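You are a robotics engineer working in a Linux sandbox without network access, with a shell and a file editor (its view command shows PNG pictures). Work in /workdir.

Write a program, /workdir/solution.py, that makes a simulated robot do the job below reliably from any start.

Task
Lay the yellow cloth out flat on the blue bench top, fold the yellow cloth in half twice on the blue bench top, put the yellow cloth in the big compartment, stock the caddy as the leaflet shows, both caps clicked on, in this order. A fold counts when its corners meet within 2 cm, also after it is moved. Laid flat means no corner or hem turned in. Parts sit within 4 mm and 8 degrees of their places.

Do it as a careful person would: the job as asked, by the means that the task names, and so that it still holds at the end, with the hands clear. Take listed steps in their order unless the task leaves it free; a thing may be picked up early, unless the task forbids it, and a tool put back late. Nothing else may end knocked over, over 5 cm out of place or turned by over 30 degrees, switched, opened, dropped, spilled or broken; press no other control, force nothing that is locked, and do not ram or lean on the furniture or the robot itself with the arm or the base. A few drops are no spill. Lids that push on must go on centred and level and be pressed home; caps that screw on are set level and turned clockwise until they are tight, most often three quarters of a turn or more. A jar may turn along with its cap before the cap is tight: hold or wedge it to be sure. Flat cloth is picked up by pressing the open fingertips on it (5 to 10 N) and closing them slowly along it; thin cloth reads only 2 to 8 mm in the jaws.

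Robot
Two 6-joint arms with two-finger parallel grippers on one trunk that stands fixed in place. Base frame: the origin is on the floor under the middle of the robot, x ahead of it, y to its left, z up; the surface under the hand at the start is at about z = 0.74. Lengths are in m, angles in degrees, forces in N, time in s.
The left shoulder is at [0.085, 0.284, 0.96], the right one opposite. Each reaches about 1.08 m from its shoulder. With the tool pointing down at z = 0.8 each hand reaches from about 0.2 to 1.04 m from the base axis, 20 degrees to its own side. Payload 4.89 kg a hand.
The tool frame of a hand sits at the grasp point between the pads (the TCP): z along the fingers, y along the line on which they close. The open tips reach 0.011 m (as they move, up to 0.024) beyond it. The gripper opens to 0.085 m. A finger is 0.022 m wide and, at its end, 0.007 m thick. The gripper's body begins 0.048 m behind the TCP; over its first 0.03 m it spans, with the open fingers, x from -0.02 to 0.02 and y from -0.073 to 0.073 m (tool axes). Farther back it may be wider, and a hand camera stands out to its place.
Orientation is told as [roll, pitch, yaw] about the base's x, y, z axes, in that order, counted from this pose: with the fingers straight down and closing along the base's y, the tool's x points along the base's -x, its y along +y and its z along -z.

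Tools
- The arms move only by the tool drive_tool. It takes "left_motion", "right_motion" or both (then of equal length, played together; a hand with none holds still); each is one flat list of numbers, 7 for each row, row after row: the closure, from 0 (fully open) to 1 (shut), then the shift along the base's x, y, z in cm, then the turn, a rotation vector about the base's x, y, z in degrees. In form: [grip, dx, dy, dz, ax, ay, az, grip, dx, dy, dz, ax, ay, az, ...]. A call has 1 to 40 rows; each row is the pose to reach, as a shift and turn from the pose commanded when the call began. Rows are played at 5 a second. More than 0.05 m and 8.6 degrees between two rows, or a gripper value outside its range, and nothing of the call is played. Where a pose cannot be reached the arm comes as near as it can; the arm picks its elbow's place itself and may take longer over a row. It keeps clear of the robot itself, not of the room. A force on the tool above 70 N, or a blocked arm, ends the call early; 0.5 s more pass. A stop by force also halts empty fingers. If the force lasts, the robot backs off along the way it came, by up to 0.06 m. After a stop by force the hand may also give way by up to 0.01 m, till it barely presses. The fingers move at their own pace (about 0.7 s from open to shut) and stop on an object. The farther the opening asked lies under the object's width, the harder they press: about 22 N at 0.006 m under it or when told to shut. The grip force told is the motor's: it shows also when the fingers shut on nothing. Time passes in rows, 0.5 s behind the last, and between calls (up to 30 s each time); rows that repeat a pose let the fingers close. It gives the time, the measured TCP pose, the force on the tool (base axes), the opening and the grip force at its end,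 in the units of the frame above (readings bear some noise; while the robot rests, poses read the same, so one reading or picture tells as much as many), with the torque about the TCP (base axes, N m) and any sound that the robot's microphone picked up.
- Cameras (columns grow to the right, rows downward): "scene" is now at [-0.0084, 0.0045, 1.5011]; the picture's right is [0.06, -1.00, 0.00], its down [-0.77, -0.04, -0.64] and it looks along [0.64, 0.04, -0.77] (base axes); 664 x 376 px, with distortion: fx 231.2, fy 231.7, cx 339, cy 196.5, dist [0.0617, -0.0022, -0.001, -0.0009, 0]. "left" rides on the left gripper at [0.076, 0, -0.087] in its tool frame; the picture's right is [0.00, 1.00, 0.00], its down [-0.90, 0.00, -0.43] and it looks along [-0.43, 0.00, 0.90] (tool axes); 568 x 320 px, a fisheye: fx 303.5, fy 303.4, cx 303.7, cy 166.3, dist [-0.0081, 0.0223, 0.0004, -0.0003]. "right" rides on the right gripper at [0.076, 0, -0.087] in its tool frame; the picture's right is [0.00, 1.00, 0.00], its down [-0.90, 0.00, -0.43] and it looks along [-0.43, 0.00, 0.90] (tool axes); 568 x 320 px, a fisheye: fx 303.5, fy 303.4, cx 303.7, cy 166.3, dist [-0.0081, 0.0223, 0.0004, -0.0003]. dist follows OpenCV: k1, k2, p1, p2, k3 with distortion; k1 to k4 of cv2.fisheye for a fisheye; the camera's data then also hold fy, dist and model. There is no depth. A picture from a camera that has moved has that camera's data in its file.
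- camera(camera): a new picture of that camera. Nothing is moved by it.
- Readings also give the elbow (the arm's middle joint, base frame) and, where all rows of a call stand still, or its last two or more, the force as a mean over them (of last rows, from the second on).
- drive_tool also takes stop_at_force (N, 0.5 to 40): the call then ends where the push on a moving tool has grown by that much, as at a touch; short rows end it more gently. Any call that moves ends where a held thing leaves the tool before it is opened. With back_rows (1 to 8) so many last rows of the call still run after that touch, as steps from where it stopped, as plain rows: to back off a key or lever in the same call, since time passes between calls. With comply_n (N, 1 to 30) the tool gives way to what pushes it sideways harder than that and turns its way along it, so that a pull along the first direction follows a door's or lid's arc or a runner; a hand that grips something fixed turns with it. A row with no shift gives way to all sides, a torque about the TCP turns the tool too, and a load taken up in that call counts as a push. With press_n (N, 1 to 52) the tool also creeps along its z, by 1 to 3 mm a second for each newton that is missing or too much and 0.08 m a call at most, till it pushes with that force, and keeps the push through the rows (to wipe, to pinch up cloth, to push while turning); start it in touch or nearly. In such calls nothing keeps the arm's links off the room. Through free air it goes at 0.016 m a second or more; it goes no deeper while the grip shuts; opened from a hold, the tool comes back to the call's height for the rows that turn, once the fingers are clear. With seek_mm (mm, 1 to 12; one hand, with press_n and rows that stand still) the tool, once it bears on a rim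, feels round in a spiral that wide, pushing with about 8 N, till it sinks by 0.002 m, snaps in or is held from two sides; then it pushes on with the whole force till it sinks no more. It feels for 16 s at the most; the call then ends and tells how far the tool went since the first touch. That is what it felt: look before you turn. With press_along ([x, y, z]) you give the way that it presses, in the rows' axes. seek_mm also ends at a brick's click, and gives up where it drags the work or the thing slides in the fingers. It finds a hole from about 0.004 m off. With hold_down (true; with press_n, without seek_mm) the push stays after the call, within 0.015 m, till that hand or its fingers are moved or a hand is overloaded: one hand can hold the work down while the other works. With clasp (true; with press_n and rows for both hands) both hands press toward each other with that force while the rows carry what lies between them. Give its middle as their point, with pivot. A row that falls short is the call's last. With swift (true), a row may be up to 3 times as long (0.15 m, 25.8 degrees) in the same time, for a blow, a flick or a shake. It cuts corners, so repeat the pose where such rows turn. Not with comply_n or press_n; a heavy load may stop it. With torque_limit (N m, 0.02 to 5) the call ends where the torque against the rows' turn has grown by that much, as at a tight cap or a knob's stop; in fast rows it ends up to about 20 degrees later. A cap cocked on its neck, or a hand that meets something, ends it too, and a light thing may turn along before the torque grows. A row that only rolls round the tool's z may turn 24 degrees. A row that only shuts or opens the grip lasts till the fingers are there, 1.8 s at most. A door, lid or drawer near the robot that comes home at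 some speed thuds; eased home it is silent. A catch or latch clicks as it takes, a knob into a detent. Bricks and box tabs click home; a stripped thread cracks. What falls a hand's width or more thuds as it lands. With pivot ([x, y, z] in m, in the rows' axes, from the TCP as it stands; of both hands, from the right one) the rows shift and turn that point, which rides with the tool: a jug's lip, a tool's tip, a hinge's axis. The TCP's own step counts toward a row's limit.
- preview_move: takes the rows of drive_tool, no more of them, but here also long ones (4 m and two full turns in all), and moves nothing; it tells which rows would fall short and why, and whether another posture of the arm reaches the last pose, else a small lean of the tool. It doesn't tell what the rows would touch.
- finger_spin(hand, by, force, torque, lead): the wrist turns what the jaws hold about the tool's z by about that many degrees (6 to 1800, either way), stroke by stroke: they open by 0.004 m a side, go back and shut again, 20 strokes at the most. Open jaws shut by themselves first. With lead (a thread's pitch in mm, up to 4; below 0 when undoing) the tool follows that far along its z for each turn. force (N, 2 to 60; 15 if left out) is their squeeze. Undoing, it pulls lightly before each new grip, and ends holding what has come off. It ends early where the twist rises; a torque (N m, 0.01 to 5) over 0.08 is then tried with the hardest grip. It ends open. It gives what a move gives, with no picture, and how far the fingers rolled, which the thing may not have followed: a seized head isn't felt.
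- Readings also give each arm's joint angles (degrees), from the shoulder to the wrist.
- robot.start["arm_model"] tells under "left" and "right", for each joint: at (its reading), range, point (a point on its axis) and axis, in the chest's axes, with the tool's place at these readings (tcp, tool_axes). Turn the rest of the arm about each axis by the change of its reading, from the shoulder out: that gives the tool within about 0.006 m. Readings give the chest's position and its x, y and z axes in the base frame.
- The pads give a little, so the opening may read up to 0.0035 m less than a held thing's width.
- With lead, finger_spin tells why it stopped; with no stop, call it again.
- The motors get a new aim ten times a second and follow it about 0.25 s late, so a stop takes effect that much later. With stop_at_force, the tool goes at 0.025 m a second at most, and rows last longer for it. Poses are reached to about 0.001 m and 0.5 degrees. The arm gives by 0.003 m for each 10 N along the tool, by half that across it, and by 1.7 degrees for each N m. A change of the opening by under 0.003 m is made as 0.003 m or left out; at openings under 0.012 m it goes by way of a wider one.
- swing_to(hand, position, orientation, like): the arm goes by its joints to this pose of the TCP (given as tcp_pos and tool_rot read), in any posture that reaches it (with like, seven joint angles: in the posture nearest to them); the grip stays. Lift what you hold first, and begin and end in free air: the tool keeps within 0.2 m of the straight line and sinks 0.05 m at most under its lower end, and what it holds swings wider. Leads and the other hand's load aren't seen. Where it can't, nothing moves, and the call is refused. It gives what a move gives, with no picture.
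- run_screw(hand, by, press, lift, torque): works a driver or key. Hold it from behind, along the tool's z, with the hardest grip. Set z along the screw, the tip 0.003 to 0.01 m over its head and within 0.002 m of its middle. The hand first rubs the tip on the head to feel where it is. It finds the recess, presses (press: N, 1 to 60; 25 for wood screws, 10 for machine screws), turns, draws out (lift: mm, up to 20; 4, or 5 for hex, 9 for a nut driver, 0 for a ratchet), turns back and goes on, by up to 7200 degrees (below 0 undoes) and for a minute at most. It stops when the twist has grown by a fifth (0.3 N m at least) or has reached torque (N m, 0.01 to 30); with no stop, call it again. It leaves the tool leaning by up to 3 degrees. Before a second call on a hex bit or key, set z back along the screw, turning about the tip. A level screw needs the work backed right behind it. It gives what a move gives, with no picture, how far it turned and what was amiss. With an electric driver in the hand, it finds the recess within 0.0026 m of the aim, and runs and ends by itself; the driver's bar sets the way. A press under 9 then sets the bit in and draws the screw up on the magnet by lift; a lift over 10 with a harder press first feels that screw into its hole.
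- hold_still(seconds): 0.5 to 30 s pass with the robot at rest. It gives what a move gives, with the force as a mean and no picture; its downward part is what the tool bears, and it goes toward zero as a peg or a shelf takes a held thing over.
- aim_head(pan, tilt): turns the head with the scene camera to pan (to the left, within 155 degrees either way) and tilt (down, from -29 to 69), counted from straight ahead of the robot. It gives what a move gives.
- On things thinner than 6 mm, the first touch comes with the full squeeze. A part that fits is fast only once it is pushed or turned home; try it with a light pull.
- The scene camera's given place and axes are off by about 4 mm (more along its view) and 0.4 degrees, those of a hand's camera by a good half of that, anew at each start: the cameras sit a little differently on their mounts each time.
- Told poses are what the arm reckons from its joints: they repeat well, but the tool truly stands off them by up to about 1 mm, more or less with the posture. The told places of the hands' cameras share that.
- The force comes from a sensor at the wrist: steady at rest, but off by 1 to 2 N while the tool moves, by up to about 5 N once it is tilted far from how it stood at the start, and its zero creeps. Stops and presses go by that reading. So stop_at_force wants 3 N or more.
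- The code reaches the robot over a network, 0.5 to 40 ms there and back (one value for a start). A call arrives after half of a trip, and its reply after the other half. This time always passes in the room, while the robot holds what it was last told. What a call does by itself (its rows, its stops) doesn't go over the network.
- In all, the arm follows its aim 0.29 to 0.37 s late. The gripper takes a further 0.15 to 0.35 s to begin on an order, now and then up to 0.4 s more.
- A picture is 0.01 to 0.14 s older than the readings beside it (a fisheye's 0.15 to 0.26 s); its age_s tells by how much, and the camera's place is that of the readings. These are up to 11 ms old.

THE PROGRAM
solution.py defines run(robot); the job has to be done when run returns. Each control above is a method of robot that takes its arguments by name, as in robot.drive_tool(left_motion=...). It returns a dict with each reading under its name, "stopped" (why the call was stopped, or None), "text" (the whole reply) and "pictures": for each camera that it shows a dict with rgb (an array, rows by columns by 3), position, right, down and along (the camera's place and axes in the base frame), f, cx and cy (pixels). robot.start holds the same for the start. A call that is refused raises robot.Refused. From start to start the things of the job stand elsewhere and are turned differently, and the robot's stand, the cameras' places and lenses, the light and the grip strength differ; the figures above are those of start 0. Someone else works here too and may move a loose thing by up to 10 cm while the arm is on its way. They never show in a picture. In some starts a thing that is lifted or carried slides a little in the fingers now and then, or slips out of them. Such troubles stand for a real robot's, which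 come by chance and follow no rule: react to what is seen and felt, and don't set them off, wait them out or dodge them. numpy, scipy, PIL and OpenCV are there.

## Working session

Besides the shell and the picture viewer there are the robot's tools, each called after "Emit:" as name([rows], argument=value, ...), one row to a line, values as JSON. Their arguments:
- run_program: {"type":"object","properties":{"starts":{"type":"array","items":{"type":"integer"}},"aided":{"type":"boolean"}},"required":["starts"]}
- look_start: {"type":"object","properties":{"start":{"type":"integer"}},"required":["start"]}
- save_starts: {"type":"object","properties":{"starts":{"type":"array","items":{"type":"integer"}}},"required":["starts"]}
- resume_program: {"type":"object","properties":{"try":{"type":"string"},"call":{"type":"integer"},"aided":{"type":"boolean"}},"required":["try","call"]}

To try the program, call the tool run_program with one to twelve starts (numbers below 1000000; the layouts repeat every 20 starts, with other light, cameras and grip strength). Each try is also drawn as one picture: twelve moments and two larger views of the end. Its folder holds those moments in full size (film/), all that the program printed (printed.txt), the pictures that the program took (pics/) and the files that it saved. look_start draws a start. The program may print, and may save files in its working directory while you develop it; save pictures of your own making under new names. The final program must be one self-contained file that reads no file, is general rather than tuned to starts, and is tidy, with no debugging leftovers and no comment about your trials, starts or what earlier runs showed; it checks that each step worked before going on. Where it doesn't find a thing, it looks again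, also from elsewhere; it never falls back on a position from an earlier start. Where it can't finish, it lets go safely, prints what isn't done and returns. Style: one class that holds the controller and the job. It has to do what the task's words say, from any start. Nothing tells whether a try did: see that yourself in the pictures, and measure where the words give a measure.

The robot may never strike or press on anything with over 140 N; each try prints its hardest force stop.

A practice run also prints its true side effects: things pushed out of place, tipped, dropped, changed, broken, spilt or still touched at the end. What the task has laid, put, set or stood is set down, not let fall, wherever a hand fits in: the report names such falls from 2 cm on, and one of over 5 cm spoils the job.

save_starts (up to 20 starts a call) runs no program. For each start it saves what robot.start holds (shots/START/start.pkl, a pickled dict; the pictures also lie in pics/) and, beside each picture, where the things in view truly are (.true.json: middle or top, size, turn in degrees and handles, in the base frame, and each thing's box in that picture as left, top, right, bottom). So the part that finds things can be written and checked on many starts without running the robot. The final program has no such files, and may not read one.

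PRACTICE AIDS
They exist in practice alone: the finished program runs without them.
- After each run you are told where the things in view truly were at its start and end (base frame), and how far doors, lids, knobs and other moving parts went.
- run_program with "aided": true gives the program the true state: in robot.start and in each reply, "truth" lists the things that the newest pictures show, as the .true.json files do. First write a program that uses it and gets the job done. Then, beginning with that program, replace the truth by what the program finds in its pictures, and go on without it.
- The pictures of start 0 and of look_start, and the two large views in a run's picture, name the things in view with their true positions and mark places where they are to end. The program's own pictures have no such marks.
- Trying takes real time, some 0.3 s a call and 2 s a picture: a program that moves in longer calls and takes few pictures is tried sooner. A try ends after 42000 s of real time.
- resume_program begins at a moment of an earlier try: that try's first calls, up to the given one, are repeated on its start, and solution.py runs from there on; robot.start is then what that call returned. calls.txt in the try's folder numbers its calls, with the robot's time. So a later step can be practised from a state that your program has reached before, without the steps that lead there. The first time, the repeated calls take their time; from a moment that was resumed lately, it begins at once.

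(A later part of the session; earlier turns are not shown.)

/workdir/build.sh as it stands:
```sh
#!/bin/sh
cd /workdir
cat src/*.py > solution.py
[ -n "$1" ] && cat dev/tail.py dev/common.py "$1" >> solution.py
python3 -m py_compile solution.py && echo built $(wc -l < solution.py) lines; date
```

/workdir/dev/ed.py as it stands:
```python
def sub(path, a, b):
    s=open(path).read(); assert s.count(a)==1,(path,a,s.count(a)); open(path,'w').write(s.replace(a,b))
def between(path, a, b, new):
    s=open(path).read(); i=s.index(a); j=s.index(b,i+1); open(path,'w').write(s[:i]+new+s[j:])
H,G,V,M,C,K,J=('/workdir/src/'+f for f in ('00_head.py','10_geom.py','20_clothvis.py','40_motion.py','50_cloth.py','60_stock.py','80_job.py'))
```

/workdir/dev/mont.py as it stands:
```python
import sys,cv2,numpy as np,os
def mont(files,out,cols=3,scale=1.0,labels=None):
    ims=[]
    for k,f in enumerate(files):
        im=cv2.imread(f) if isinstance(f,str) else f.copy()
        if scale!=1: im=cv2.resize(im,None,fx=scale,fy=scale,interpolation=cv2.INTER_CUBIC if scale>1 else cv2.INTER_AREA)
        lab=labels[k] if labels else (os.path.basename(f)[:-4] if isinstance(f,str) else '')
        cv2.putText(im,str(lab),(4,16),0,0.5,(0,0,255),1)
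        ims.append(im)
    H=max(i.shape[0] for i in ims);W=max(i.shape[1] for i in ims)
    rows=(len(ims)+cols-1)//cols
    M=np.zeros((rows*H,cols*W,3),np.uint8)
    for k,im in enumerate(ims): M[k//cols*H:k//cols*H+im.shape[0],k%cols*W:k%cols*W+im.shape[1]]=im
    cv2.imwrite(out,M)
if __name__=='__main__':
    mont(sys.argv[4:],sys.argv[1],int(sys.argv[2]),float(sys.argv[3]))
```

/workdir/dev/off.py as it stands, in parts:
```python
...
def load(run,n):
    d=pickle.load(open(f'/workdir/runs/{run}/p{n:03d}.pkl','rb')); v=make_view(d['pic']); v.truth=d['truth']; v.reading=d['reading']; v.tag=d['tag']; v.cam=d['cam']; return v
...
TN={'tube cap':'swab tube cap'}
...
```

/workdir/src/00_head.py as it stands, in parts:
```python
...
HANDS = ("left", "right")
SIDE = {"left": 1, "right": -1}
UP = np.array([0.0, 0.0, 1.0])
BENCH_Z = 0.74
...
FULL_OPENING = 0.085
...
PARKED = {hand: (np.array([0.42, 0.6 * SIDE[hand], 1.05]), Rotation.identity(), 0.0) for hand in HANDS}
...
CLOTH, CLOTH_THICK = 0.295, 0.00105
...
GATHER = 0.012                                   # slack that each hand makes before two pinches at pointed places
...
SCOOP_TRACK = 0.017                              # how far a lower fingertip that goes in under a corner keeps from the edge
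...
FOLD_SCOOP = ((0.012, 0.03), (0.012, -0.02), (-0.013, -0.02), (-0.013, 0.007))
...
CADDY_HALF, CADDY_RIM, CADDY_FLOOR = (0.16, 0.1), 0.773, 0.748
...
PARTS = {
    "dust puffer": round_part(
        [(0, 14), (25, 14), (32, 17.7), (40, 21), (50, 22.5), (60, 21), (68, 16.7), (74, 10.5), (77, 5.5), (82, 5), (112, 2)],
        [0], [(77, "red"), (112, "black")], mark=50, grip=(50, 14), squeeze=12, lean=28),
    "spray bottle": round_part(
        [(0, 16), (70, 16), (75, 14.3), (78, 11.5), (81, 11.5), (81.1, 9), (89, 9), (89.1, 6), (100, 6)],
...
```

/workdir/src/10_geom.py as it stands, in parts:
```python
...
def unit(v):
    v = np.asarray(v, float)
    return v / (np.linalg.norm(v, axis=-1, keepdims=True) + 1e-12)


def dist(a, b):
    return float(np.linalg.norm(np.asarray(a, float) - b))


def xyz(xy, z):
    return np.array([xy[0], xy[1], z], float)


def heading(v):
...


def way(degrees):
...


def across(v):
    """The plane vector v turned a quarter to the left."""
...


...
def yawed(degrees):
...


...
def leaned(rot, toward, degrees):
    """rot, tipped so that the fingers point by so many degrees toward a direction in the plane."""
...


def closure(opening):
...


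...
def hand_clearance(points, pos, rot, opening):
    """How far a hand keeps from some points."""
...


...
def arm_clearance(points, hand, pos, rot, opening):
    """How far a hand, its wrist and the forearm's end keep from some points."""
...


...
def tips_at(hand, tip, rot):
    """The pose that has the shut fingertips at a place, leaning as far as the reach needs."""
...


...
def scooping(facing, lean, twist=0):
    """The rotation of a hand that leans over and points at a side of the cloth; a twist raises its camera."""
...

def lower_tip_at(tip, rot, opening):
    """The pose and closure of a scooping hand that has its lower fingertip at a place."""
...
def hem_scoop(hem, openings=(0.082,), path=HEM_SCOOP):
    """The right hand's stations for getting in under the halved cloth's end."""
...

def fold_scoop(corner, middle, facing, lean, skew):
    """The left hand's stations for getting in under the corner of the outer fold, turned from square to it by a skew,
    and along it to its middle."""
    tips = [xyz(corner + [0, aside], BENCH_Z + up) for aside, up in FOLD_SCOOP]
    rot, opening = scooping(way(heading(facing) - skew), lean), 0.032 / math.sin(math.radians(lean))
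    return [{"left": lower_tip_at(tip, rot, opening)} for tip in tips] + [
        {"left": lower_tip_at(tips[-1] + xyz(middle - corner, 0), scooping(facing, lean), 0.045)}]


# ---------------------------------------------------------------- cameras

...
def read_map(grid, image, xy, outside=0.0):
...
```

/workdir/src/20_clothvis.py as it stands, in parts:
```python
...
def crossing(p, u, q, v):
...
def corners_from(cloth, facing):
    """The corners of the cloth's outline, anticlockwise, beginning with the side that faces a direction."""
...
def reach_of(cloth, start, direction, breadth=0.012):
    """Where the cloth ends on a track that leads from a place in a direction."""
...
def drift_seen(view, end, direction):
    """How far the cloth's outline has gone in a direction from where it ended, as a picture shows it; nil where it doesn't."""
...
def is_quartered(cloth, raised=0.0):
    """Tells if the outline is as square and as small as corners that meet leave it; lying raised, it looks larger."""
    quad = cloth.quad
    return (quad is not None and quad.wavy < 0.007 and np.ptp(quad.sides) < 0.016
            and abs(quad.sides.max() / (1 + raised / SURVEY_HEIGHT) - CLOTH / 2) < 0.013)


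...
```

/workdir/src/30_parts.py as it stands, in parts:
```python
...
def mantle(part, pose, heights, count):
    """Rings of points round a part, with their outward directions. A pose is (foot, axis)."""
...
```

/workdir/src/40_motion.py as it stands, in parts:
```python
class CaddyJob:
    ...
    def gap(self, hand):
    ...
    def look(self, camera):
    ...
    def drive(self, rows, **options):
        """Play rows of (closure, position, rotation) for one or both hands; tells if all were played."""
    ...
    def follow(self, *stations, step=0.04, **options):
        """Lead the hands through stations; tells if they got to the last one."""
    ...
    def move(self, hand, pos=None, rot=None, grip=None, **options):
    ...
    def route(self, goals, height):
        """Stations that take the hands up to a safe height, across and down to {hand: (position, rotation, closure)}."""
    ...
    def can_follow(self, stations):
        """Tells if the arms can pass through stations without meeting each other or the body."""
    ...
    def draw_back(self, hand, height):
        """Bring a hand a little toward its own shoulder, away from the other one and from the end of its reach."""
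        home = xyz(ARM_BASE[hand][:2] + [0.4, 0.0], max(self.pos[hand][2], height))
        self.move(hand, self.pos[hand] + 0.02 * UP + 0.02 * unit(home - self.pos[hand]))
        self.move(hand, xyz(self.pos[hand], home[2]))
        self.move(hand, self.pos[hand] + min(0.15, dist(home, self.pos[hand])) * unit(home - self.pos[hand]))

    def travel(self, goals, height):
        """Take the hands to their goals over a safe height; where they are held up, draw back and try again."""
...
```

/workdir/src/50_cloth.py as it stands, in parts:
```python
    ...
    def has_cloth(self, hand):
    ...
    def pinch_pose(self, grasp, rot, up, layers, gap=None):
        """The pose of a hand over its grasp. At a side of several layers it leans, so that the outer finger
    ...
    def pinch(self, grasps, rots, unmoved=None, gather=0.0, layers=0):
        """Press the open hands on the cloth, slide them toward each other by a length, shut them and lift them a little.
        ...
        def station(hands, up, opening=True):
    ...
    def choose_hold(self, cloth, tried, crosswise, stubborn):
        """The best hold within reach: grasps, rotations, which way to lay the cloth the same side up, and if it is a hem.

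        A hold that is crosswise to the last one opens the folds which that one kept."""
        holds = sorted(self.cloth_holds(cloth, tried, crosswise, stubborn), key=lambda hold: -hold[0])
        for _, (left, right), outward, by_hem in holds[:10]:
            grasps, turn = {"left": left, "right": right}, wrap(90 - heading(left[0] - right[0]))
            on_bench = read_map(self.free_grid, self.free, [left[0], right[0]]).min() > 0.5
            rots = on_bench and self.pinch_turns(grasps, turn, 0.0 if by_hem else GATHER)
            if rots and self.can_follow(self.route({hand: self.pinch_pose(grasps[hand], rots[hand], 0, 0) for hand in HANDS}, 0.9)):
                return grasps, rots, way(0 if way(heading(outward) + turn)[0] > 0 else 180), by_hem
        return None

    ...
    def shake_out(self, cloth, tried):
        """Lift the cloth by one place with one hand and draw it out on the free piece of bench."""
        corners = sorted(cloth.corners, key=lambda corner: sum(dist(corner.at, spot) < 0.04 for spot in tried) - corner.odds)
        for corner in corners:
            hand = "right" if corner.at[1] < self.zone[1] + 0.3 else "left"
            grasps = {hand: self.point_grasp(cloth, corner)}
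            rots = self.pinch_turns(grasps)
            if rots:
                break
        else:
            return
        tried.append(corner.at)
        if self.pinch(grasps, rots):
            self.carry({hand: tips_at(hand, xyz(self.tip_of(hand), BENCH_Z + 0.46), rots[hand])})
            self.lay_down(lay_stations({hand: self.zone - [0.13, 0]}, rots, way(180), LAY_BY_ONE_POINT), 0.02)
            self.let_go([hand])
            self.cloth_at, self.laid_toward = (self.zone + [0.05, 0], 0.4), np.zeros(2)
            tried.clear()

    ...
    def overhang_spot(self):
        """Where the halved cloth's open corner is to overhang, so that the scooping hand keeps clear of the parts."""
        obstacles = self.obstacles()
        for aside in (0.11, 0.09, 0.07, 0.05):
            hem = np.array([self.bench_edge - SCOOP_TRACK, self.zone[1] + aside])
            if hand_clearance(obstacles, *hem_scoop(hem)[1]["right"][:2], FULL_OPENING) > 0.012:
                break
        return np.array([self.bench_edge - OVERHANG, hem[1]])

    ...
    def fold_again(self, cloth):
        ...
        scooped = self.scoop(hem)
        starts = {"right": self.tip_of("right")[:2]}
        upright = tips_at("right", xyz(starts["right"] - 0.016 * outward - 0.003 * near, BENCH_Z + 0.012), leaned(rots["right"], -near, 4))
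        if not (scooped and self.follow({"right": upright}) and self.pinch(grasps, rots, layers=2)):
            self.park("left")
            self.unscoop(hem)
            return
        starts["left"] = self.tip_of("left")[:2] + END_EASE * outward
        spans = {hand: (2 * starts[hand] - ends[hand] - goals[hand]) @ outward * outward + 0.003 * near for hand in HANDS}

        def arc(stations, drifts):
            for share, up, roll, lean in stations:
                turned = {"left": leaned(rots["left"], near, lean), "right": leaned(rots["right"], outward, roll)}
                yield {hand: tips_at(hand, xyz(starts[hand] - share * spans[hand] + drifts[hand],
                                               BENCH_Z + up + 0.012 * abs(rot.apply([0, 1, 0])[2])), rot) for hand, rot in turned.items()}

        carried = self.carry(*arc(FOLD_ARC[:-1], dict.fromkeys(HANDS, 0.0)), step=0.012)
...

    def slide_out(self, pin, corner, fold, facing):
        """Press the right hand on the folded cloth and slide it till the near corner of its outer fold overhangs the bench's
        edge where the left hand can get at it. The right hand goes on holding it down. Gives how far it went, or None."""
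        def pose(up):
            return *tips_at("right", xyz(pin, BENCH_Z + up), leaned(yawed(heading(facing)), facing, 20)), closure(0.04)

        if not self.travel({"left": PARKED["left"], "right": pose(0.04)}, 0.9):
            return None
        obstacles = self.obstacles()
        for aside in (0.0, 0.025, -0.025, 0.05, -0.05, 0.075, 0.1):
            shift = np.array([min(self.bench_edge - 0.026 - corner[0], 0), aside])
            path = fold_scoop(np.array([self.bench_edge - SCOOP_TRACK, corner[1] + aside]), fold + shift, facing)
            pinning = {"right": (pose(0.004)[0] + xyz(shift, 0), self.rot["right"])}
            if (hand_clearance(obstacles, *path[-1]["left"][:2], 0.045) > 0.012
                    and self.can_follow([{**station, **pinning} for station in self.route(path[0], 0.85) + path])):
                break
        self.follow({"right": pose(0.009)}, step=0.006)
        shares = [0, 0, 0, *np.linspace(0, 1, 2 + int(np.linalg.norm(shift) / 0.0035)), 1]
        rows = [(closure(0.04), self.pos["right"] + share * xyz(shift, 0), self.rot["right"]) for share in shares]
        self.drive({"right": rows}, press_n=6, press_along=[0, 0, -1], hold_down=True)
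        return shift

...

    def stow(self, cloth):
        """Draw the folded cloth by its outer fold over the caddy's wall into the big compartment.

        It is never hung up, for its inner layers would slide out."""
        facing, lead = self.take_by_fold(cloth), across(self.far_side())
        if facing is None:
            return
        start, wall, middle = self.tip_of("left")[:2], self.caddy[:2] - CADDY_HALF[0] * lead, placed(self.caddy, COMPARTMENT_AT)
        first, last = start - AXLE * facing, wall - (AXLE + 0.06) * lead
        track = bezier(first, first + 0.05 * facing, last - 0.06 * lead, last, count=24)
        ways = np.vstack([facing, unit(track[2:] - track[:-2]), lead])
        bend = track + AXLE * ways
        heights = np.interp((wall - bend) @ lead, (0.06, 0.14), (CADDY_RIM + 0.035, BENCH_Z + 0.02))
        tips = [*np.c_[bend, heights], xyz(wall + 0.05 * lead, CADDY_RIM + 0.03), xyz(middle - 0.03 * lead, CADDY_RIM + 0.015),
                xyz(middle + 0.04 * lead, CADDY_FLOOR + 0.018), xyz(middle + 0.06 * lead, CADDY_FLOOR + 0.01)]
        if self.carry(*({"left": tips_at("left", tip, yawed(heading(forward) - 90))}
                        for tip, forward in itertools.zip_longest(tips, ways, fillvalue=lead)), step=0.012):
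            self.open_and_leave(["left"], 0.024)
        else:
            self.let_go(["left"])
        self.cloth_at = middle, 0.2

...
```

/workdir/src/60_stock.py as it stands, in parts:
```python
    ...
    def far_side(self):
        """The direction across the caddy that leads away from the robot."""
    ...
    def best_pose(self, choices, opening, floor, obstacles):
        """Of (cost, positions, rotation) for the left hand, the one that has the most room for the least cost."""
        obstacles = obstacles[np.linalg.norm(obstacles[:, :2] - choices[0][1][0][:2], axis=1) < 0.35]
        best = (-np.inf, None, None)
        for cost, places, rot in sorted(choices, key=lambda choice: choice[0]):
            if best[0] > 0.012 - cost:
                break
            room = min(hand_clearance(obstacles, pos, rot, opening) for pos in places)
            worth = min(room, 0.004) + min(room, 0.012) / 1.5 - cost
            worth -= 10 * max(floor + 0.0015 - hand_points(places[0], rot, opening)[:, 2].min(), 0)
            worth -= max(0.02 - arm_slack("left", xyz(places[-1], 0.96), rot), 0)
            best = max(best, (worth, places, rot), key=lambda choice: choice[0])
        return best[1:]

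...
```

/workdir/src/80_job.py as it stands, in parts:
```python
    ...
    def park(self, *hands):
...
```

Emit:
run_program(starts=[1], aided=true)

```text
start 1: the program ran to its end; ended at 9 s after 121 calls; force stops 0; side effects: none; picture: runs/063_start1/film.png
truly, at the start (base frame, m): yellow cloth middle [0.573, -0.243, 0.757], its own corners [[0.462, -0.228, 0.746], [0.578, -0.243, 0.741], [0.663, -0.16, 0.741], [0.511, -0.279, 0.757]], 21% lying open; blue bench top top [0.68, 0.17, 0.74], turned -90.0 degrees; big compartment top [0.558, 0.165, 0.748], turned -93.0 degrees; cleaning caddy middle [0.555, 0.106, 0.756], turned -93.0 degrees; spray bottle middle [0.383, 0.207, 0.794], turned -90.0 degrees; dust puffer middle [0.383, 0.146, 0.8], turned -90.0 degrees; gel pot middle [0.384, -0.042, 0.766], turned -90.0 degrees; key brush middle [0.397, 0.297, 0.781], turned -106.0 degrees; swab tube middle [0.31, 0.146, 0.779], turned -87.0 degrees; spray cap middle [0.31, 0.221, 0.752], turned -40.0 degrees; swab tube cap middle [0.396, 0.033, 0.752], turned 115.0 degrees; caddy leaflet middle [0.837, 0.198, 0.873], turned -73.0 degrees; stock tray middle [0.384, 0.103, 0.746], turned -90.0 degrees
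truly, at the end (base frame, m): yellow cloth middle [0.573, -0.243, 0.757], its own corners [[0.462, -0.228, 0.746], [0.578, -0.243, 0.741], [0.663, -0.16, 0.741], [0.511, -0.279, 0.757]], 21% lying open; blue bench top top [0.68, 0.17, 0.74], turned -90.0 degrees; big compartment top [0.558, 0.165, 0.748], turned -93.0 degrees; cleaning caddy middle [0.555, 0.106, 0.756], turned -93.0 degrees; spray bottle middle [0.383, 0.207, 0.794], turned -90.0 degrees; dust puffer middle [0.383, 0.146, 0.8], turned -90.0 degrees; gel pot middle [0.384, -0.042, 0.766], turned -90.0 degrees; key brush middle [0.397, 0.297, 0.781], turned -106.0 degrees; swab tube middle [0.31, 0.146, 0.779], turned -87.0 degrees; spray cap middle [0.31, 0.221, 0.752], turned -40.0 degrees; swab tube cap middle [0.396, 0.033, 0.752], turned 115.0 degrees; stock tray middle [0.384, 0.103, 0.746], turned -90.0 degrees
-0.2 100 +B+++ +++++ +++++
-0.2 115 BB+++ +++++ +++++
-0.27 100 +B+++ +A+++ AAAA+
-0.27 115 AB+++ AA+++ AAA++
-0.34 100 AAAAA AAAAA AAAAA
-0.34 115 AAAAA AAAAA AAAAA
-0.41 100 AAAAA AAAAA AAAAA
-0.41 115 AAAAA AAAAA AAAAA
```

```bash
cd /workdir && grep -v "^#" runs/063_start1/log.txt | cut -c1-330 | awk 'NR%4==1' | head -30; grep -c . runs/063_start1/log.txt; grep -A3 "can_follow -> False" runs/062_start141/log.txt | grep -v can_follow | tail -3 | cut -c1-200
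```

```text
-0.2 100 45 105 left hand would fall short: row 8, 9 (row 8: the arm would meet the robot's body; short by 0.006 m and 0.0 degrees; another posture of the arm reaches the last pose)
-0.27 100 38 105 left hand would fall short: row 4, 5, 6, 7 (row 4: the arm would meet the other arm; short by 0.013 m and 1.0 degrees; another posture of the arm reaches the last pose)
-0.27 100 31 92 left hand would fall short: row 4 (row 4: the arm would meet the other arm; short by 0.008 m and 1.0 degrees; another posture of the arm reaches the last pose)
-0.27 115 38 105 left hand would fall short: row 4 (row 4: the arm would meet the other arm; short by 0.009 m and 1.0 degrees; another posture of the arm reaches the last pose)
-0.34 100 45 100 left hand would fall short: row 4, 5, 6, 7, 8, 9, 10, 11 (row 4: the arm would meet the other arm; short by 0.06 m and 6.0 degrees; another posture of the arm reaches the last pose)
-0.34 100 45 85 left hand would fall short: row 4, 5, 6, 7 (row 4: the arm would meet the other arm; short by 0.029 m and 3.0 degrees; another posture of the arm reaches the last pose)
-0.34 100 38 92 left hand would fall short: row 4, 5, 6, 7, 8, 9, 10, 11 (row 4: the arm would meet the other arm; short by 0.061 m and 5.0 degrees; another posture of the arm reaches the last pose)
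-0.34 100 31 98 left hand would fall short: row 4, 5, 6, 7, 8, 9, 10, 11 (row 4: the arm would meet the other arm; short by 0.089 m and 5.0 degrees; another posture of the arm reaches the last pose)
-0.34 115 45 105 left hand would fall short: row 4, 5, 6, 7, 8, 9, 10, 11 (row 4: the arm would meet the other arm; short by 0.069 m and 7.0 degrees; another posture of the arm reaches the last pose)
-0.34 115 38 115 left hand would fall short: row 4, 5, 6, 7, 8, 9, 10, 11 (row 4: the arm would meet the other arm; short by 0.096 m and 9.0 degrees; another posture of the arm reaches the last pose)
-0.34 115 38 85 left hand would fall short: row 4, 5, 6, 7, 8, 9, 10, 11 (row 4: the arm would meet the other arm; short by 0.044 m and 3.0 degrees; another posture of the arm reaches the last pose)
-0.34 115 31 92 left hand would fall short: row 4, 5, 6, 7, 8, 9, 10, 11 (row 4: the arm would meet the other arm; short by 0.077 m and 5.0 degrees; another posture of the arm reaches the last pose)
-0.41 100 45 98 left hand would fall short: row 4, 5, 6, 7, 8, 9, 10, 11 (row 4: the arm would meet the other arm; short by 0.12 m and 10.0 degrees; another posture of the arm reaches the last pose)
-0.41 100 38 105 left hand would fall short: row 4, 5, 6, 7, 8, 9, 10, 11 (row 4: the arm would meet the other arm; short by 0.143 m and 10.0 degrees; another posture of the arm reaches the last pose)
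-0.41 100 31 100 left hand would fall short: row 4, 5, 6, 7, 8, 9, 10, 11 (row 4: the arm would meet the other arm; short by 0.154 m and 9.0 degrees; another posture of the arm reaches the last pose)
-0.41 100 31 85 left hand would fall short: row 4, 5, 6, 7, 8, 9, 10, 11 (row 4: the arm would meet the other arm; short by 0.134 m and 7.0 degrees; another posture of the arm reaches the last pose)
-0.41 115 45 92 left hand would fall short: row 4, 5, 6, 7, 8, 9, 10, 11 (row 4: the arm would meet the other arm; short by 0.115 m and 10.0 degrees; another posture of the arm reaches the last pose)
-0.41 115 38 98 left hand would fall short: row 4, 5, 6, 7, 8, 9, 10, 11 (row 4: the arm would meet the other arm; short by 0.139 m and 9.0 degrees; another posture of the arm reaches the last pose)
-0.41 115 31 105 left hand would fall short: row 4, 5, 6, 7, 8, 9, 10, 11 (row 4: the arm would meet the other arm; short by 0.162 m and 10.0 degrees; another posture of the arm reaches the last pose)
wall 90
78
--
  > choose_hold -> c1+110(-101) c2+79(-42) far
#296 t640.3 pinch<lay_flat L[0.6196 -0.2452 0.8139][-0 -0 -101] F[0.2 -0.2 0.2] T[0.02 0.02 0.02] g60.0/0 R[0.5957 -0.3877 0.8112][0 27 -42] F[-0.3 0.7 0.9] T[-0.15 -0.09 0.06] g60.0/0 
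```

```bash
cd /workdir; for d in runs/048_* runs/051_* runs/062_*; do awk -v d=$d '/> stow ->/ {s=1} /> fold_again ->/ {s=2} s && /> survey_cloth/ {sub(/.*-> /,""); if ($1<0.36) print (s==1?"S":"F"), substr(d,6), $0; s=0}' $d/log.txt; done | sort | sed 's/ open.*//; s/_start/ /' | awk '{k=$1 $2 $3; c[k]++; if (c[k]<3) print}' | cut -c1-110
```

```text
F 048 100 0.26 [150 148 151 153] wavy 2.2 blunt 4.2 | [2 7 13 7 12 17] z[4 5 7 1]
F 048 102 0.26 [151 149 147 151] wavy 0.9 blunt 3.5 | [4 6 12 4 8 7] z[1 4 6 9]
F 048 103 0.26 [150 154 147 151] wavy 1.1 blunt 4.7 | [7 12 11 14 12 1] z[12 12 5 5]
F 048 93 0.27 [152 147 154 152] wavy 1.3 blunt 5.8 | [15 9 4 7 11 5] z[8 1 6 8]
F 048 95 0.26 [150 146 147 150] wavy 1.3 blunt 3.4 | [6 4 7 6 5 4] z[4 6 1 2]
F 048 97 0.27 [152 150 154 152] wavy 3.1 blunt 7.6 | [17 18 2 6 17 19] z[2 16 20 1]
F 048 98 0.26 [152 148 149 153] wavy 1.8 blunt 4.6 | [4 6 11 8 9 15] z[11 11 16 4]
F 048 99 0.26 [149 151 151 152] wavy 2.0 blunt 6.5 | [7 4 8 7 10 12] z[3 7 7 1]
F 051 104 0.26 [145 146 152 154] wavy 1.8 blunt 6.0 | [12 16 7 8 17 21] z[5 15 13 2]
F 051 105 0.27 [150 158 151 148] wavy 1.7 blunt 3.2 | [6 13 15 8 9 8] z[3 6 8 9]
F 051 105 0.27 [152 150 153 153] wavy 3.4 blunt 5.3 | [5 14 5 10 4 14] z[4 6 16 2]
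F 051 106 0.27 [151 159 148 149] wavy 2.0 blunt 11.1 | [11 16 20 15 16 8] z[5 14 14 15]
F 051 106 0.27 [154 155 148 149] wavy 1.2 blunt 10.0 | [13 12 4 12 14 15] z[13 1 6 13]
F 051 107 0.26 [146 150 151 153] wavy 1.1 blunt 5.4 | [13 19 4 8 16 21] z[4 13 18 2]
F 051 107 0.26 [153 150 148 149] wavy 1.5 blunt 2.7 | [8 10 10 11 10 2] z[10 11 1 2]
F 051 108 0.27 [152 152 155 151] wavy 3.6 blunt 7.2 | [10 9 23 3 18 21] z[7 3 1 16]
F 051 108 0.27 [154 149 157 152] wavy 1.8 blunt 3.9 | [17 14 16 10 15 13] z[2 2 1 14]
F 051 109 0.26 [150 153 152 149] wavy 1.7 blunt 5.3 | [12 16 8 7 8 13] z[2 9 15 2]
F 051 110 0.26 [149 151 147 151] wavy 0.9 blunt 3.0 | [3 11 15 11 17 9] z[1 2 11 12]
F 051 110 0.26 [151 147 150 152] wavy 1.4 blunt 3.4 | [13 11 2 6 12 9] z[15 4 5 14]
F 051 111 0.26 [151 148 151 154] wavy 4.2 blunt 6.8 | [2 9 9 7 10 18] z[9 11 18 1]
F 051 112 0.26 [151 146 150 150] wavy 1.7 blunt 4.3 | [8 21 7 17 14 25] z[7 14 11 2]
F 051 118 0.26 [157 146 144 151] wavy 1.2 blunt 4.7 | [10 13 5 6 14 16] z[2 8 12 1]
F 051 121 0.26 [155 152 144 147] wavy 5.6 blunt 9.2 | [7 9 26 11 28 18] z[8 15 8 1]
F 051 121 0.27 [155 152 149 149] wavy 1.9 blunt 6.9 | [8 13 9 12 2 12] z[1 1 12 2]
F 062 122 0.26 [150 149 147 149] wavy 1.3 blunt 2.3 | [3 8 13 7 10 8] z[1 3 8 10]
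F 062 123 0.26 [155 149 146 150] wavy 2.3 blunt 9.7 | [9 11 7 4 6 9] z[11 8 4 11]
F 062 124 0.27 [152 150 151 152] wavy 1.3 blunt 4.9 | [11 12 8 12 8 14] z[1 9 11 1]
F 062 132 0.26 [152 149 148 150] wavy 0.9 blunt 3.3 | [14 13 5 5 11 11] z[3 10 13 3]
F 062 133 0.26 [156 145 149 153] wavy 2.0 blunt 3.7 | [14 15 4 11 11 13] z[16 3 4 14]
F 062 134 0.26 [151 148 147 150] wavy 0.9 blunt 3.2 | [11 4 5 13 11 5] z[5 12 1 3]
F 062 135 0.26 [152 148 147 153] wavy 1.3 blunt 3.0 | [4 4 14 7 12 14] z[1 2 2 13]
F 062 136 0.26 [149 147 149 150] wavy 1.4 blunt 2.1 | [4 5 18 1 17 17] z[8 11 12 21]
F 062 137 0.27 [153 151 147 153] wavy 2.0 blunt 3.4 | [7 10 9 7 7 12] z[2 5 11 1]
F 062 139 0.26 [151 146 151 151] wavy 1.2 blunt 3.2 | [4 9 9 8 6 4] z[1 4 9 10]
F 062 141 0.26 [152 148 147 152] wavy 1.5 blunt 4.7 | [12 9 8 14 13 2] z[9 12 1 2]
S 048 100 0.28 [160 154 160 153] wavy 1.3 blunt 5.4 | [2 4 8 3 9 10] z[11 13 15 9]
S 048 102 0.26 [150 151 146 150] wavy 1.4 blunt 3.3 | [4 7 12 4 8 6] z[1 4 6 8]
S 048 102 0.28 [166 152 164 147] wavy 6.4 blunt 10.1 | [2 6 24 4 24 25] z[19 20 23 17]
S 048 103 0.29 [170 155 159 147] wavy 3.0 blunt 5.0 | [25 11 9 29 29 2] z[23 18 13 15]
S 048 93 0.28 [153 161 153 160] wavy 1.4 blunt 5.0 | [11 4 3 7 8 2] z[18 9 15 16]
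S 048 95 0.27 [152 146 148 164] wavy 3.4 blunt 5.2 | [29 7 9 28 24 4] z[8 10 1 2]
S 048 97 0.29 [155 162 153 159] wavy 2.0 blunt 7.2 | [15 16 2 6 16 18] z[11 24 27 9]
S 048 98 0.26 [153 149 148 153] wavy 2.4 blunt 4.4 | [4 7 10 5 8 8] z[10 10 12 4]
S 048 98 0.30 [167 158 155 173] wavy 8.9 blunt 11.2 | [3 33 7 30 8 32] z[19 20 22 12]
S 048 99 0.29 [158 161 152 159] wavy 1.3 blunt 6.7 | [8 6 5 4 11 10] z[11 16 16 9]
S 051 104 0.28 [153 156 152 159] wavy 1.1 blunt 5.3 | [8 12 6 5 13 16] z[15 20 21 10]
S 051 105 0.26 [150 151 149 150] wavy 1.8 blunt 3.3 | [6 16 5 12 4 16] z[4 6 16 2]
S 051 105 0.26 [151 150 149 150] wavy 2.2 blunt 4.0 | [6 18 5 12 4 16] z[4 7 16 3]
S 051 106 0.27 [153 157 147 149] wavy 2.0 blunt 10.6 | [15 16 2 12 15 17] z[15 1 6 14]
S 051 107 0.26 [149 149 151 147] wavy 2.6 blunt 2.9 | [19 13 13 19 19 2] z[13 12 1 2]
S 051 107 0.26 [151 150 147 147] wavy 1.4 blunt 3.6 | [14 12 12 15 14 2] z[12 12 1 2]
S 051 108 0.28 [158 162 150 156] wavy 1.9 blunt 6.2 | [8 9 22 2 20 22] z[16 11 9 25]
S 051 109 0.26 [149 155 149 148] wavy 1.5 blunt 7.2 | [11 19 7 9 8 15] z[2 9 16 2]
S 051 109 0.26 [150 154 150 148] wavy 1.3 blunt 7.1 | [11 19 8 9 8 15] z[2 9 15 2]
S 051 110 0.26 [147 149 153 148] wavy 3.9 blunt 5.8 | [3 10 26 9 28 25] z[1 2 11 11]
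S 051 110 0.26 [147 149 153 149] wavy 3.2 blunt 5.9 | [2 11 28 10 29 26] z[1 2 12 11]
S 051 111 0.28 [153 157 153 160] wavy 2.1 blunt 5.5 | [3 8 6 5 8 13] z[16 18 23 10]
S 051 112 0.28 [158 152 160 151] wavy 1.6 blunt 4.1 | [6 13 6 9 12 16] z[15 20 19 10]
S 051 121 0.26 [154 152 147 150] wavy 1.6 blunt 7.2 | [8 14 10 10 2 9] z[1 1 10 2]
S 051 121 0.26 [154 153 146 150] wavy 1.5 blunt 7.1 | [7 14 10 10 3 9] z[1 1 10 2]
S 062 122 0.28 [161 153 155 149] wavy 2.0 blunt 4.2 | [2 7 13 5 13 13] z[9 11 15 17]
S 062 123 0.22 [161 150 93 161] wavy 6.1 blunt 11.9 | [9 11 11 4 9 12] z[12 9 5 11]
S 062 123 0.25 [156 150 141 151] wavy 4.9 blunt 11.2 | [9 11 11 5 8 11] z[11 9 4 11]
S 062 124 0.28 [157 158 153 158] wavy 1.0 blunt 4.5 | [8 7 6 5 8 9] z[10 16 17 9]
S 062 132 0.28 [158 155 158 151] wavy 1.4 blunt 4.3 | [11 12 4 2 9 11] z[12 19 21 11]
S 062 133 0.28 [154 156 150 161] wavy 1.4 blunt 3.1 | [16 13 4 9 14 11] z[24 9 13 23]
S 062 134 0.28 [159 154 156 149] wavy 1.2 blunt 3.6 | [6 5 5 8 5 5] z[13 16 9 11]
S 062 135 0.28 [161 154 156 150] wavy 1.3 blunt 4.0 | [2 4 17 4 15 17] z[9 11 11 22]
S 062 136 0.28 [160 152 157 150] wavy 3.1 blunt 4.0 | [3 5 19 2 20 20] z[16 18 20 24]
S 062 137 0.28 [167 150 149 162] wavy 3.4 blunt 6.2 | [8 12 9 5 12 15] z[11 13 17 9]
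S 062 139 0.26 [152 148 150 150] wavy 1.6 blunt 3.0 | [3 9 9 7 6 4] z[1 4 9 10]
S 062 139 0.26 [152 148 150 151] wavy 1.3 blunt 3.2 | [3 9 9 7 6 4] z[1 4 9 10]
S 062 141 0.24 [154 147 119 157] wavy 3.6 blunt 9.6 | [11 8 8 14 13 2] z[9 12 1 2]
S 062 141 0.26 [151 147 147 153] wavy 1.0 blunt 4.9 | [12 9 8 14 13 2] z[9 12 1 2]
```

```bash
cd /workdir && cat dev/e19.py | head -30; python3 dev/e19.py 062
```

```text
# fold-2: where do the bottom corners move?
import glob,re,sys,numpy as np
def pts(l): return np.array([x.split() for x in re.findall(r'\[([^\]]*)\]',l)],float)
for d in sorted(sum((glob.glob(f'/workdir/runs/{r}_*') for r in sys.argv[1:]),[])):
    L=open(d+'/log.txt').read().split('\n'); prev=None; st=0
    for l in L:
        if m:=re.match(r'#(\d+) ',l): n=m[1]
        if l.startswith('RES hem'): C0=pts(prev)[:4]; st=1
        elif l.startswith('RES scoop'): sc=pts(l)
        elif l.startswith('RES lift') and st==1: lift=pts(l); g=l.split()[2:4]; st=2
        elif l.startswith('RES held') and st==2: held=pts(l); st=3
        elif re.match(r'RES (True|False) \[',l):
            prev=l
            if st==3:
                C=pts(l)[:4]; o=np.argsort(C0[:,1]); B,T=o[:2],o[2:]
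                a=C0[T].mean(0)[:2]-C0[B].mean(0)[:2]; a/=np.linalg.norm(a); nr=np.array([-a[1],a[0]]); org=C0[B].mean(0)[:2]
                f=lambda p:'(%3.0f,%3.0f,%2.0f)'%((p[:2]-org)@a,(p[:2]-org)@nr,p[2])
                print(d.split('start')[1].rjust(3),n,'B',*[f(X[B].mean(0)) for X in (C0,sc,lift,held,C)],'T',*[f(X[T].mean(0)) for X in (C0,sc,lift,held,C)],'tipR',f(held[5]),l.split()[-1])
            st=0
122 172 B (  0,  0, 5) (  0,  0, 5) (  2, -2, 5) (  0, -1, 4) (  0, -1, 2) T (294, -0,-10) (286,  1,22) (252, -0,35) ( 16,-11,35) (  3, -5, 9) tipR ( 32,-18,16) 13
123 170 B (  0,  0,11) (  5,  3,11) (  6, -1,11) (  1, -1,10) (-26,  3, 6) T (291, -0,-4) (288, -1,24) (249, -2,42) ( 10, -6,40) (-28, -3,11) tipR ( 27,-11,16) 11
124 114 B (  0,  0, 2) (  4,  2, 2) (  5, -1, 2) (  5,  0, 2) (  5, -1, 1) T (297,  0,-10) (291,  2,22) (254, -2,39) ( 18, -8,37) (  6, -3,10) tipR ( 35, -7,16) 14
132 115 B (  0,  0, 5) (  3,  2, 4) (  5,  0, 5) (  4,  2, 6) (  4,  4, 3) T (294, -0,-13) (289,  2,21) (255, -1,36) ( 22, -7,34) ( 12,  3,12) tipR ( 37,-12,16) 14
133 265 B (  0,  0, 8) (  5,  3, 7) (  5,  1, 8) (  3,  2, 4) (  2,  1, 4) T (292, -0,-16) (289,  5,23) (252,  4,39) ( 17, -5,38) (  6, -0,15) tipR ( 33, -9,16) 15
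134 229 B (  0,  0, 2) (  0,  0, 2) (  1, -4, 2) ( -1, -4, 2) ( -1, -3, 2) T (293,  0,-5) (285,  0,22) (249, -1,37) ( 13, -9,36) (  1, -1, 8) tipR ( 29,-16,16) 13
135 151 B (  0,  0, 2) (  4,  2, 2) (  4,  2, 2) (  2,  4, 2) (  1,  4, 2) T (293, -0,-11) (290, -1,22) (251, -2,40) ( 16, -9,39) (  2,  0, 8) tipR ( 33, -8,16) 14
136 243 B (  0,  0,12) (  0,  0,12) (  1, -2,12) ( -2, -1, 9) (-21, -6,10) T (292, -0,-4) (284,  0,22) (250, -0,35) ( 13, -5,34) (-15, -6,16) tipR ( 28,-14,16) 18
137 115 B (  0,  0, 2) (  3,  2, 2) (  4,  1, 2) (  1, -1, 2) (  1, -0, 2) T (297,  0,-14) (291,  2,24) (253,  1,40) ( 15, -5,38) (  1,  3, 8) tipR ( 33,-10,16) 12
139 135 B (  0,  0, 2) (  2,  2, 2) (  4, -1, 2) (  3, -1, 2) (  3, -1, 2) T (295, -0,-6) (289, -1,26) (247, -2,44) ( 14, -7,42) ( -0, -0,10) tipR ( 34,-11,16) 9
141 190 B (  0,  0, 4) (  3,  2, 4) (  3,  1, 4) ( -1, -1, 2) (-37, -5, 2) T (292, -0,-1) (287,  0,22) (249, -5,39) ( 13, -9,38) (-35, -7,10) tipR ( 29,-13,16) 14
```

```bash
cd /workdir && python3 - <<'E'
exec(open('/workdir/dev/ed.py').read())
between(G,'def fold_scoop(','# ---------------------------------------------------------------- cameras','''def fold_scoop(corner, middle, facing, lean):
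    """The left hand's stations for getting in under the corner of the outer fold and along it to its middle."""
    tips = [xyz(corner + [0, aside], BENCH_Z + up) for aside, up in FOLD_SCOOP]
    dip = [{"left": lower_tip_at(tip, scooping(way(92), lean), 0.032 / math.sin(math.radians(lean)))} for tip in tips]
    return dip + [{"left": lower_tip_at(tips[-1] + xyz(middle - corner, 0), scooping(facing, lean), 0.045)}]


''')
between(C,'    def slide_out(','    def stow(','''    def plan_scoop(self, corners, fold, facing, pinning):
        """How far to slide the folded cloth for the near corner of its outer fold to overhang the bench's edge, and how far
        the left hand is to lean there, so that its arm keeps off the parts, the body and the right arm. None if it can't."""
        obstacles, room = self.obstacles(), (self.caddy[:2] - fold) @ across(self.far_side()) - CADDY_HALF[0] - 0.17
        for lean, aside in sorted(itertools.product((45, 38, 31), 0.025 * np.arange(-3, 6)), key=lambda c: abs(c[1]) - 0.008 * c[0]):
            shift = np.array([min(self.bench_edge - 0.026 - corners[1][0], 0), aside])
            path = fold_scoop(np.array([self.bench_edge - SCOOP_TRACK, corners[1][1] + aside]), fold + shift, facing, lean)
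            pinned = {"right": (pinning[0] + xyz(shift, 0), pinning[1])}
            fits = aside < room if aside > 0 else aside == 0 or read_map(self.free_grid, self.free, corners[3] + shift) > 0.5
            if (fits and min(arm_clearance(obstacles, "left", *station["left"][:2], 0.05) for station in path) > 0.008
                    and self.can_follow([{**station, **pinned} for station in self.route(path[0], 0.85) + path])):
                return shift, lean
        return None

    def take_by_fold(self, cloth):
        """Take all layers of the folded cloth by their faces, at the middle of its outer fold; gives the way it faces, or None.

        The right hand presses on the cloth, slides it to the bench's edge and holds it down, while the left one scoops it."""
        corners = corners_from(cloth, way(90))
        along = unit(corners[0] - corners[1])
        facing = across(along)
        fold = reach_of(cloth, corners.mean(0), facing)
        hover, near, pinning = ((*tips_at("right", xyz(fold - 0.09 * facing + 0.02 * along, BENCH_Z + up),
                                          leaned(yawed(heading(facing)), facing, 22)), closure(0.04)) for up in (0.04, 0.009, 0.004))
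        plan = self.travel({"left": PARKED["left"], "right": hover}, 0.9) and self.plan_scoop(corners, fold, facing, pinning)
        if not plan:
            return None
        shift, lean = plan
        self.follow({"right": near}, step=0.006)
        shares = [0, 0, 0, *np.linspace(0, 1, 2 + int(np.linalg.norm(shift) / 0.0037)), 1]
        self.drive({"right": [(near[2], near[0] + share * xyz(shift, 0), near[1]) for share in shares]},
                   press_n=6, press_along=[0, 0, -1], hold_down=True)
        fold = fold + shift
        self.cloth_at = fold - CLOTH / 4 * facing, 0.2
        if self.travel({"left": lower_tip_at(xyz(fold + 0.014 * facing, BENCH_Z + 0.03), scooping(facing, lean), 0.045)}, 0.85):
            fold = fold + drift_seen(self.look("left"), fold, facing)
            corner = crossing(fold, along, np.array([self.bench_edge - SCOOP_TRACK, 0]), way(90))
            bite, rot = xyz(fold + [0, FOLD_SCOOP[-1][0]], BENCH_Z + 0.011), scooping(facing, min(lean, 40))
            if self.follow(*fold_scoop(corner, fold, facing, lean), step=0.005):
                self.follow(*({"left": lower_tip_at(bite, rot, gap)} for gap in (0.035, 0.025, 0.015, 0.015, 0, 0)), step=0.02)
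        held = self.has_cloth("left") and self.gap("left") > 1.6 * CLOTH_THICK
        if not held:
            self.follow({"left": (None, None, closure(0.045))}, {"left": (self.pos["left"] + xyz(0.04 * facing, 0.03),)}, step=0.01)
        self.move("right", self.pos["right"] + 0.05 * UP, step=0.01)
        self.park("right")
        return facing if held else None

''')
sub(C,'''if hand_clearance(obstacles, *hem_scoop(hem)[1]["right"][:2], FULL_OPENING) > 0.012:''','''if arm_clearance(obstacles, "right", *hem_scoop(hem)[1]["right"][:2], FULL_OPENING) > 0.012:''')
sub(C,'@ outward * outward + 0.003 * near for hand in HANDS}','@ outward * outward + 0.002 * (outward + near)\n                 for hand in HANDS}')
sub(V,'np.ptp(quad.sides) < 0.016','np.ptp(quad.sides) < 0.02')
sub(K,'''choices[0][1][0][:2], axis=1) < 0.35]''','''choices[0][1][0][:2], axis=1) < 0.45]''')
sub(K,'room = min(hand_clearance(obstacles, pos, rot, opening) for pos in places)','room = min(arm_clearance(obstacles, "left", pos, rot, opening) for pos in places)')
sub(C,'''            if rots and self.can_follow(self.route({hand: self.pinch_pose(grasps[hand], rots[hand], 0, 0) for hand in HANDS}, 0.9)):
                return grasps, rots, way(0 if way(heading(outward) + turn)[0] > 0 else 180), by_hem
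''','''            if not rots:
                continue
            poses = {hand: self.pinch_pose(grasps[hand], rots[hand], 0, 0) for hand in HANDS}
            slide = xyz(unit(right[0] - left[0]), 0) * (0.0 if by_hem else GATHER + 0.008)
            slid = {hand: (pos + SIDE[hand] * slide, rot) for hand, (pos, rot) in poses.items()}
            if self.can_follow(self.route(poses, 0.9) + [slid]):
                return grasps, rots, way(0 if way(heading(outward) + turn)[0] > 0 else 180), by_hem
''')
sub(C,'''        tried.append(corner.at)
        if self.pinch(grasps, rots):''','''        tried.append(corner.at)
        self.park(*(other for other in HANDS if other != hand))
        if self.pinch(grasps, rots):''')
sub(M,'''        self.move(hand, self.pos[hand] + 0.02 * UP + 0.02 * unit(home - self.pos[hand]))
        self.move(hand, xyz(self.pos[hand], home[2]))
        self.move(hand, self.pos[hand] + min(0.15, dist(home, self.pos[hand])) * unit(home - self.pos[hand]))
''','''        gently = {"step": 0.01, "stop_at_force": 12}
        self.move(hand, self.pos[hand] + 0.02 * UP + 0.02 * unit(home - self.pos[hand]), **gently)
        self.move(hand, xyz(self.pos[hand], home[2]), **gently)
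        self.move(hand, self.pos[hand] + min(0.15, dist(home, self.pos[hand])) * unit(home - self.pos[hand]), **gently)
''')
E
grep -n "def between" -A6 dev/ed.py; grep -h "lower_in\|> pinch\|choose_hold" runs/048_start93/log.txt | head -3 | cut -c1-200; ./build.sh
```

```text
3:def between(path, a, b, new):
4-    s=open(path).read(); i=s.index(a); j=s.index(b,i+1); open(path,'w').write(s[:i]+new+s[j:])
5-H,G,V,M,C,K,J=('/workdir/src/'+f for f in ('00_head.py','10_geom.py','20_clothvis.py','40_motion.py','50_cloth.py','60_stock.py','80_job.py'))
  > choose_hold -> c0+35(8) c1+59(90) near
  > pinch -> True 4.1 3.2
  > choose_hold -> c1+32(-85) c2+29(-43) far
built 1874 lines
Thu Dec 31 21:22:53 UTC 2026
```

```bash
cd /workdir && ls shots | tr '\n' ' '; cat > dev/e25.py <<'E'
exec(open('/workdir/dev/off.py').read())
import json
for s in range(20):
    T={}
    for f in glob.glob(f'/workdir/shots/{s}/pics/*.true.json'):
        d=json.load(open(f)); d=d if isinstance(d,list) else d.get('things',d)
        for t in d: T[t['name']]=t
    b=T['blue bench top']; e=b['top'][0]-.39; r=b['top'][1]-.77; pts=[]; ly=[]
    for n,P in PARTS.items():
        t=T.get(TN.get(n,n))
        if t is None: ly.append('?'+n); continue
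        if t['tilt']>5: ly.append(n); continue
        pts.append(mantle(P,(xyz(t['centre'],t['foot_top_z'][0]),UP),np.linspace(0,P.height,12),16)[0].reshape(-1,3))
    O=np.vstack(pts); edge=e-.0093; out=[]
    for lean in (45,38,31):
        o=''
        for aside in .025*np.arange(-3,6):
            c=np.array([edge-.017,r+.26+aside]); path=fold_scoop(c,c+.065*way(10),way(100),lean)
            o+='%4.0f'%(1000*min(arm_clearance(O,'left',*x['left'][:2],.05) for x in path))
        out.append(o)
    print(s,'%.2f %.2f'%(e,r),' |'.join(out),ly)
E
python3 dev/e25.py
```

```text
0 1 10 11 12 13 14 15 16 17 18 19 2 3 4 5 6 7 8 9 0 0.39 -0.45   21   1  -7  -7  -5   7  23  32  23 |  60  41  27  22  22  24  33  46  36 |  93  81  65  53  48  48  49  54  49 []
1 0.29 -0.60   23  19  19  19  22  32  30   9  -7 |  60  51  48  48  48  51  58  37  21 |  97  85  78  75  74  74  76  73  53 []
2 0.44 -0.50   30  30  32  37  18   7   6   6  16 |  62  59  59  61  57  42  35  35  35 |  94  87  84  84  85  80  67  60  49 ['key brush']
3 0.29 -0.50   20  20  20   1 -11 -11  -9  -9 -13 |  55  50  50  41  25  19  19  19  10 |  91  81  76  76  64  51  45  45  41 []
4 0.34 -0.60   21  20  20  20   4  -9 -12 -12 -12 |  56  50  49  49  41  26  19  18  15 |  92  82  76  75  75  63  51  44  43 []
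5 0.44 -0.45   44  44  39  38  45  58  58  53  33 |  73  71  68  62  63  69  80  65  46 | 103  97  95  88  84  85  89  78  58 []
6 0.34 -0.50   23  22   1 -10 -10 -10  -2  11   6 |  57  52  40  25  19  19  20  25  30 |  91  83  78  63  50  45  45  45  48 []
7 0.39 -0.60   22  21  21  23  13   6 -11 -26 -26 |  56  51  51  51  46  34  27  11   4 |  91  82  78  77  77  67  57  50  36 []
8 0.39 -0.60   22  21  15  -1  -7  -7  -1   5  -7 |  56  51  51  36  25  21  21  26  23 |  91  82  78  74  60  50  47  47  49 []
9 0.39 -0.60   -1  -2  -2   8  -1  -7  -7  -6  -7 |  32  23  22  22  30  26  23  23  23 |  68  55  47  46  46  51  51  49  46 []
10 0.29 -0.50   21  20  20   8  -2  -2   1   4  -4 |  56  50  50  45  31  24  24  27  24 |  92  82  77  76  67  55  49  49  49 []
11 0.34 -0.55   25  14  -1  -9  -9  -8  -0   2  -6 |  61  51  35  24  21  21  22  25  24 |  98  86  73  58  50  47  47  47  49 []
12 0.34 -0.60   35  23  20   8  -9 -13 -13 -11 -11 |  74  60  52  46  29  19  17  17  11 | 113  97  85  78  68  54  45  43  43 []
13 0.39 -0.45   35  35  35  38  32  31  37  41  36 |  67  63  63  63  58  56  57  61  49 | 101  92  88  87  86  78  76  76  62 []
14 0.39 -0.60   22  21  21  23  18  17  21  12   0 |  56  51  51  51  44  39  39  41  28 |  91  82  78  77  76  66  61  61  49 []
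15 0.44 -0.55   26  26  27  19  17  17  20  15  11 |  59  56  56  50  41  40  40  43  33 |  92  85  81  81  72  64  62  62  49 []
16 0.34 -0.40    2  -5  -5  -2  10  27  39  26   9 |  41  29  25  25  27  36  49  43  24 |  82  65  55  50  50  51  58  61  40 []
17 0.29 -0.50   21  20  20   8  -2  -2 -15 -26 -26 |  56  50  50  45  31  24  24   8   4 |  92  82  77  76  67  55  49  47  34 []
18 0.39 -0.50   27  15  -3  -9  -9  -5   7  18  16 |  59  54  36  24  21  21  24  32  36 |  93  85  76  60  50  46  46  48  50 []
19 0.34 -0.45    8  -5  -6  -6  -2  11  28  22  21 |  47  31  23  23  24  27  36  47  36 |  87  69  56  49  49  49  51  58  49 []
```

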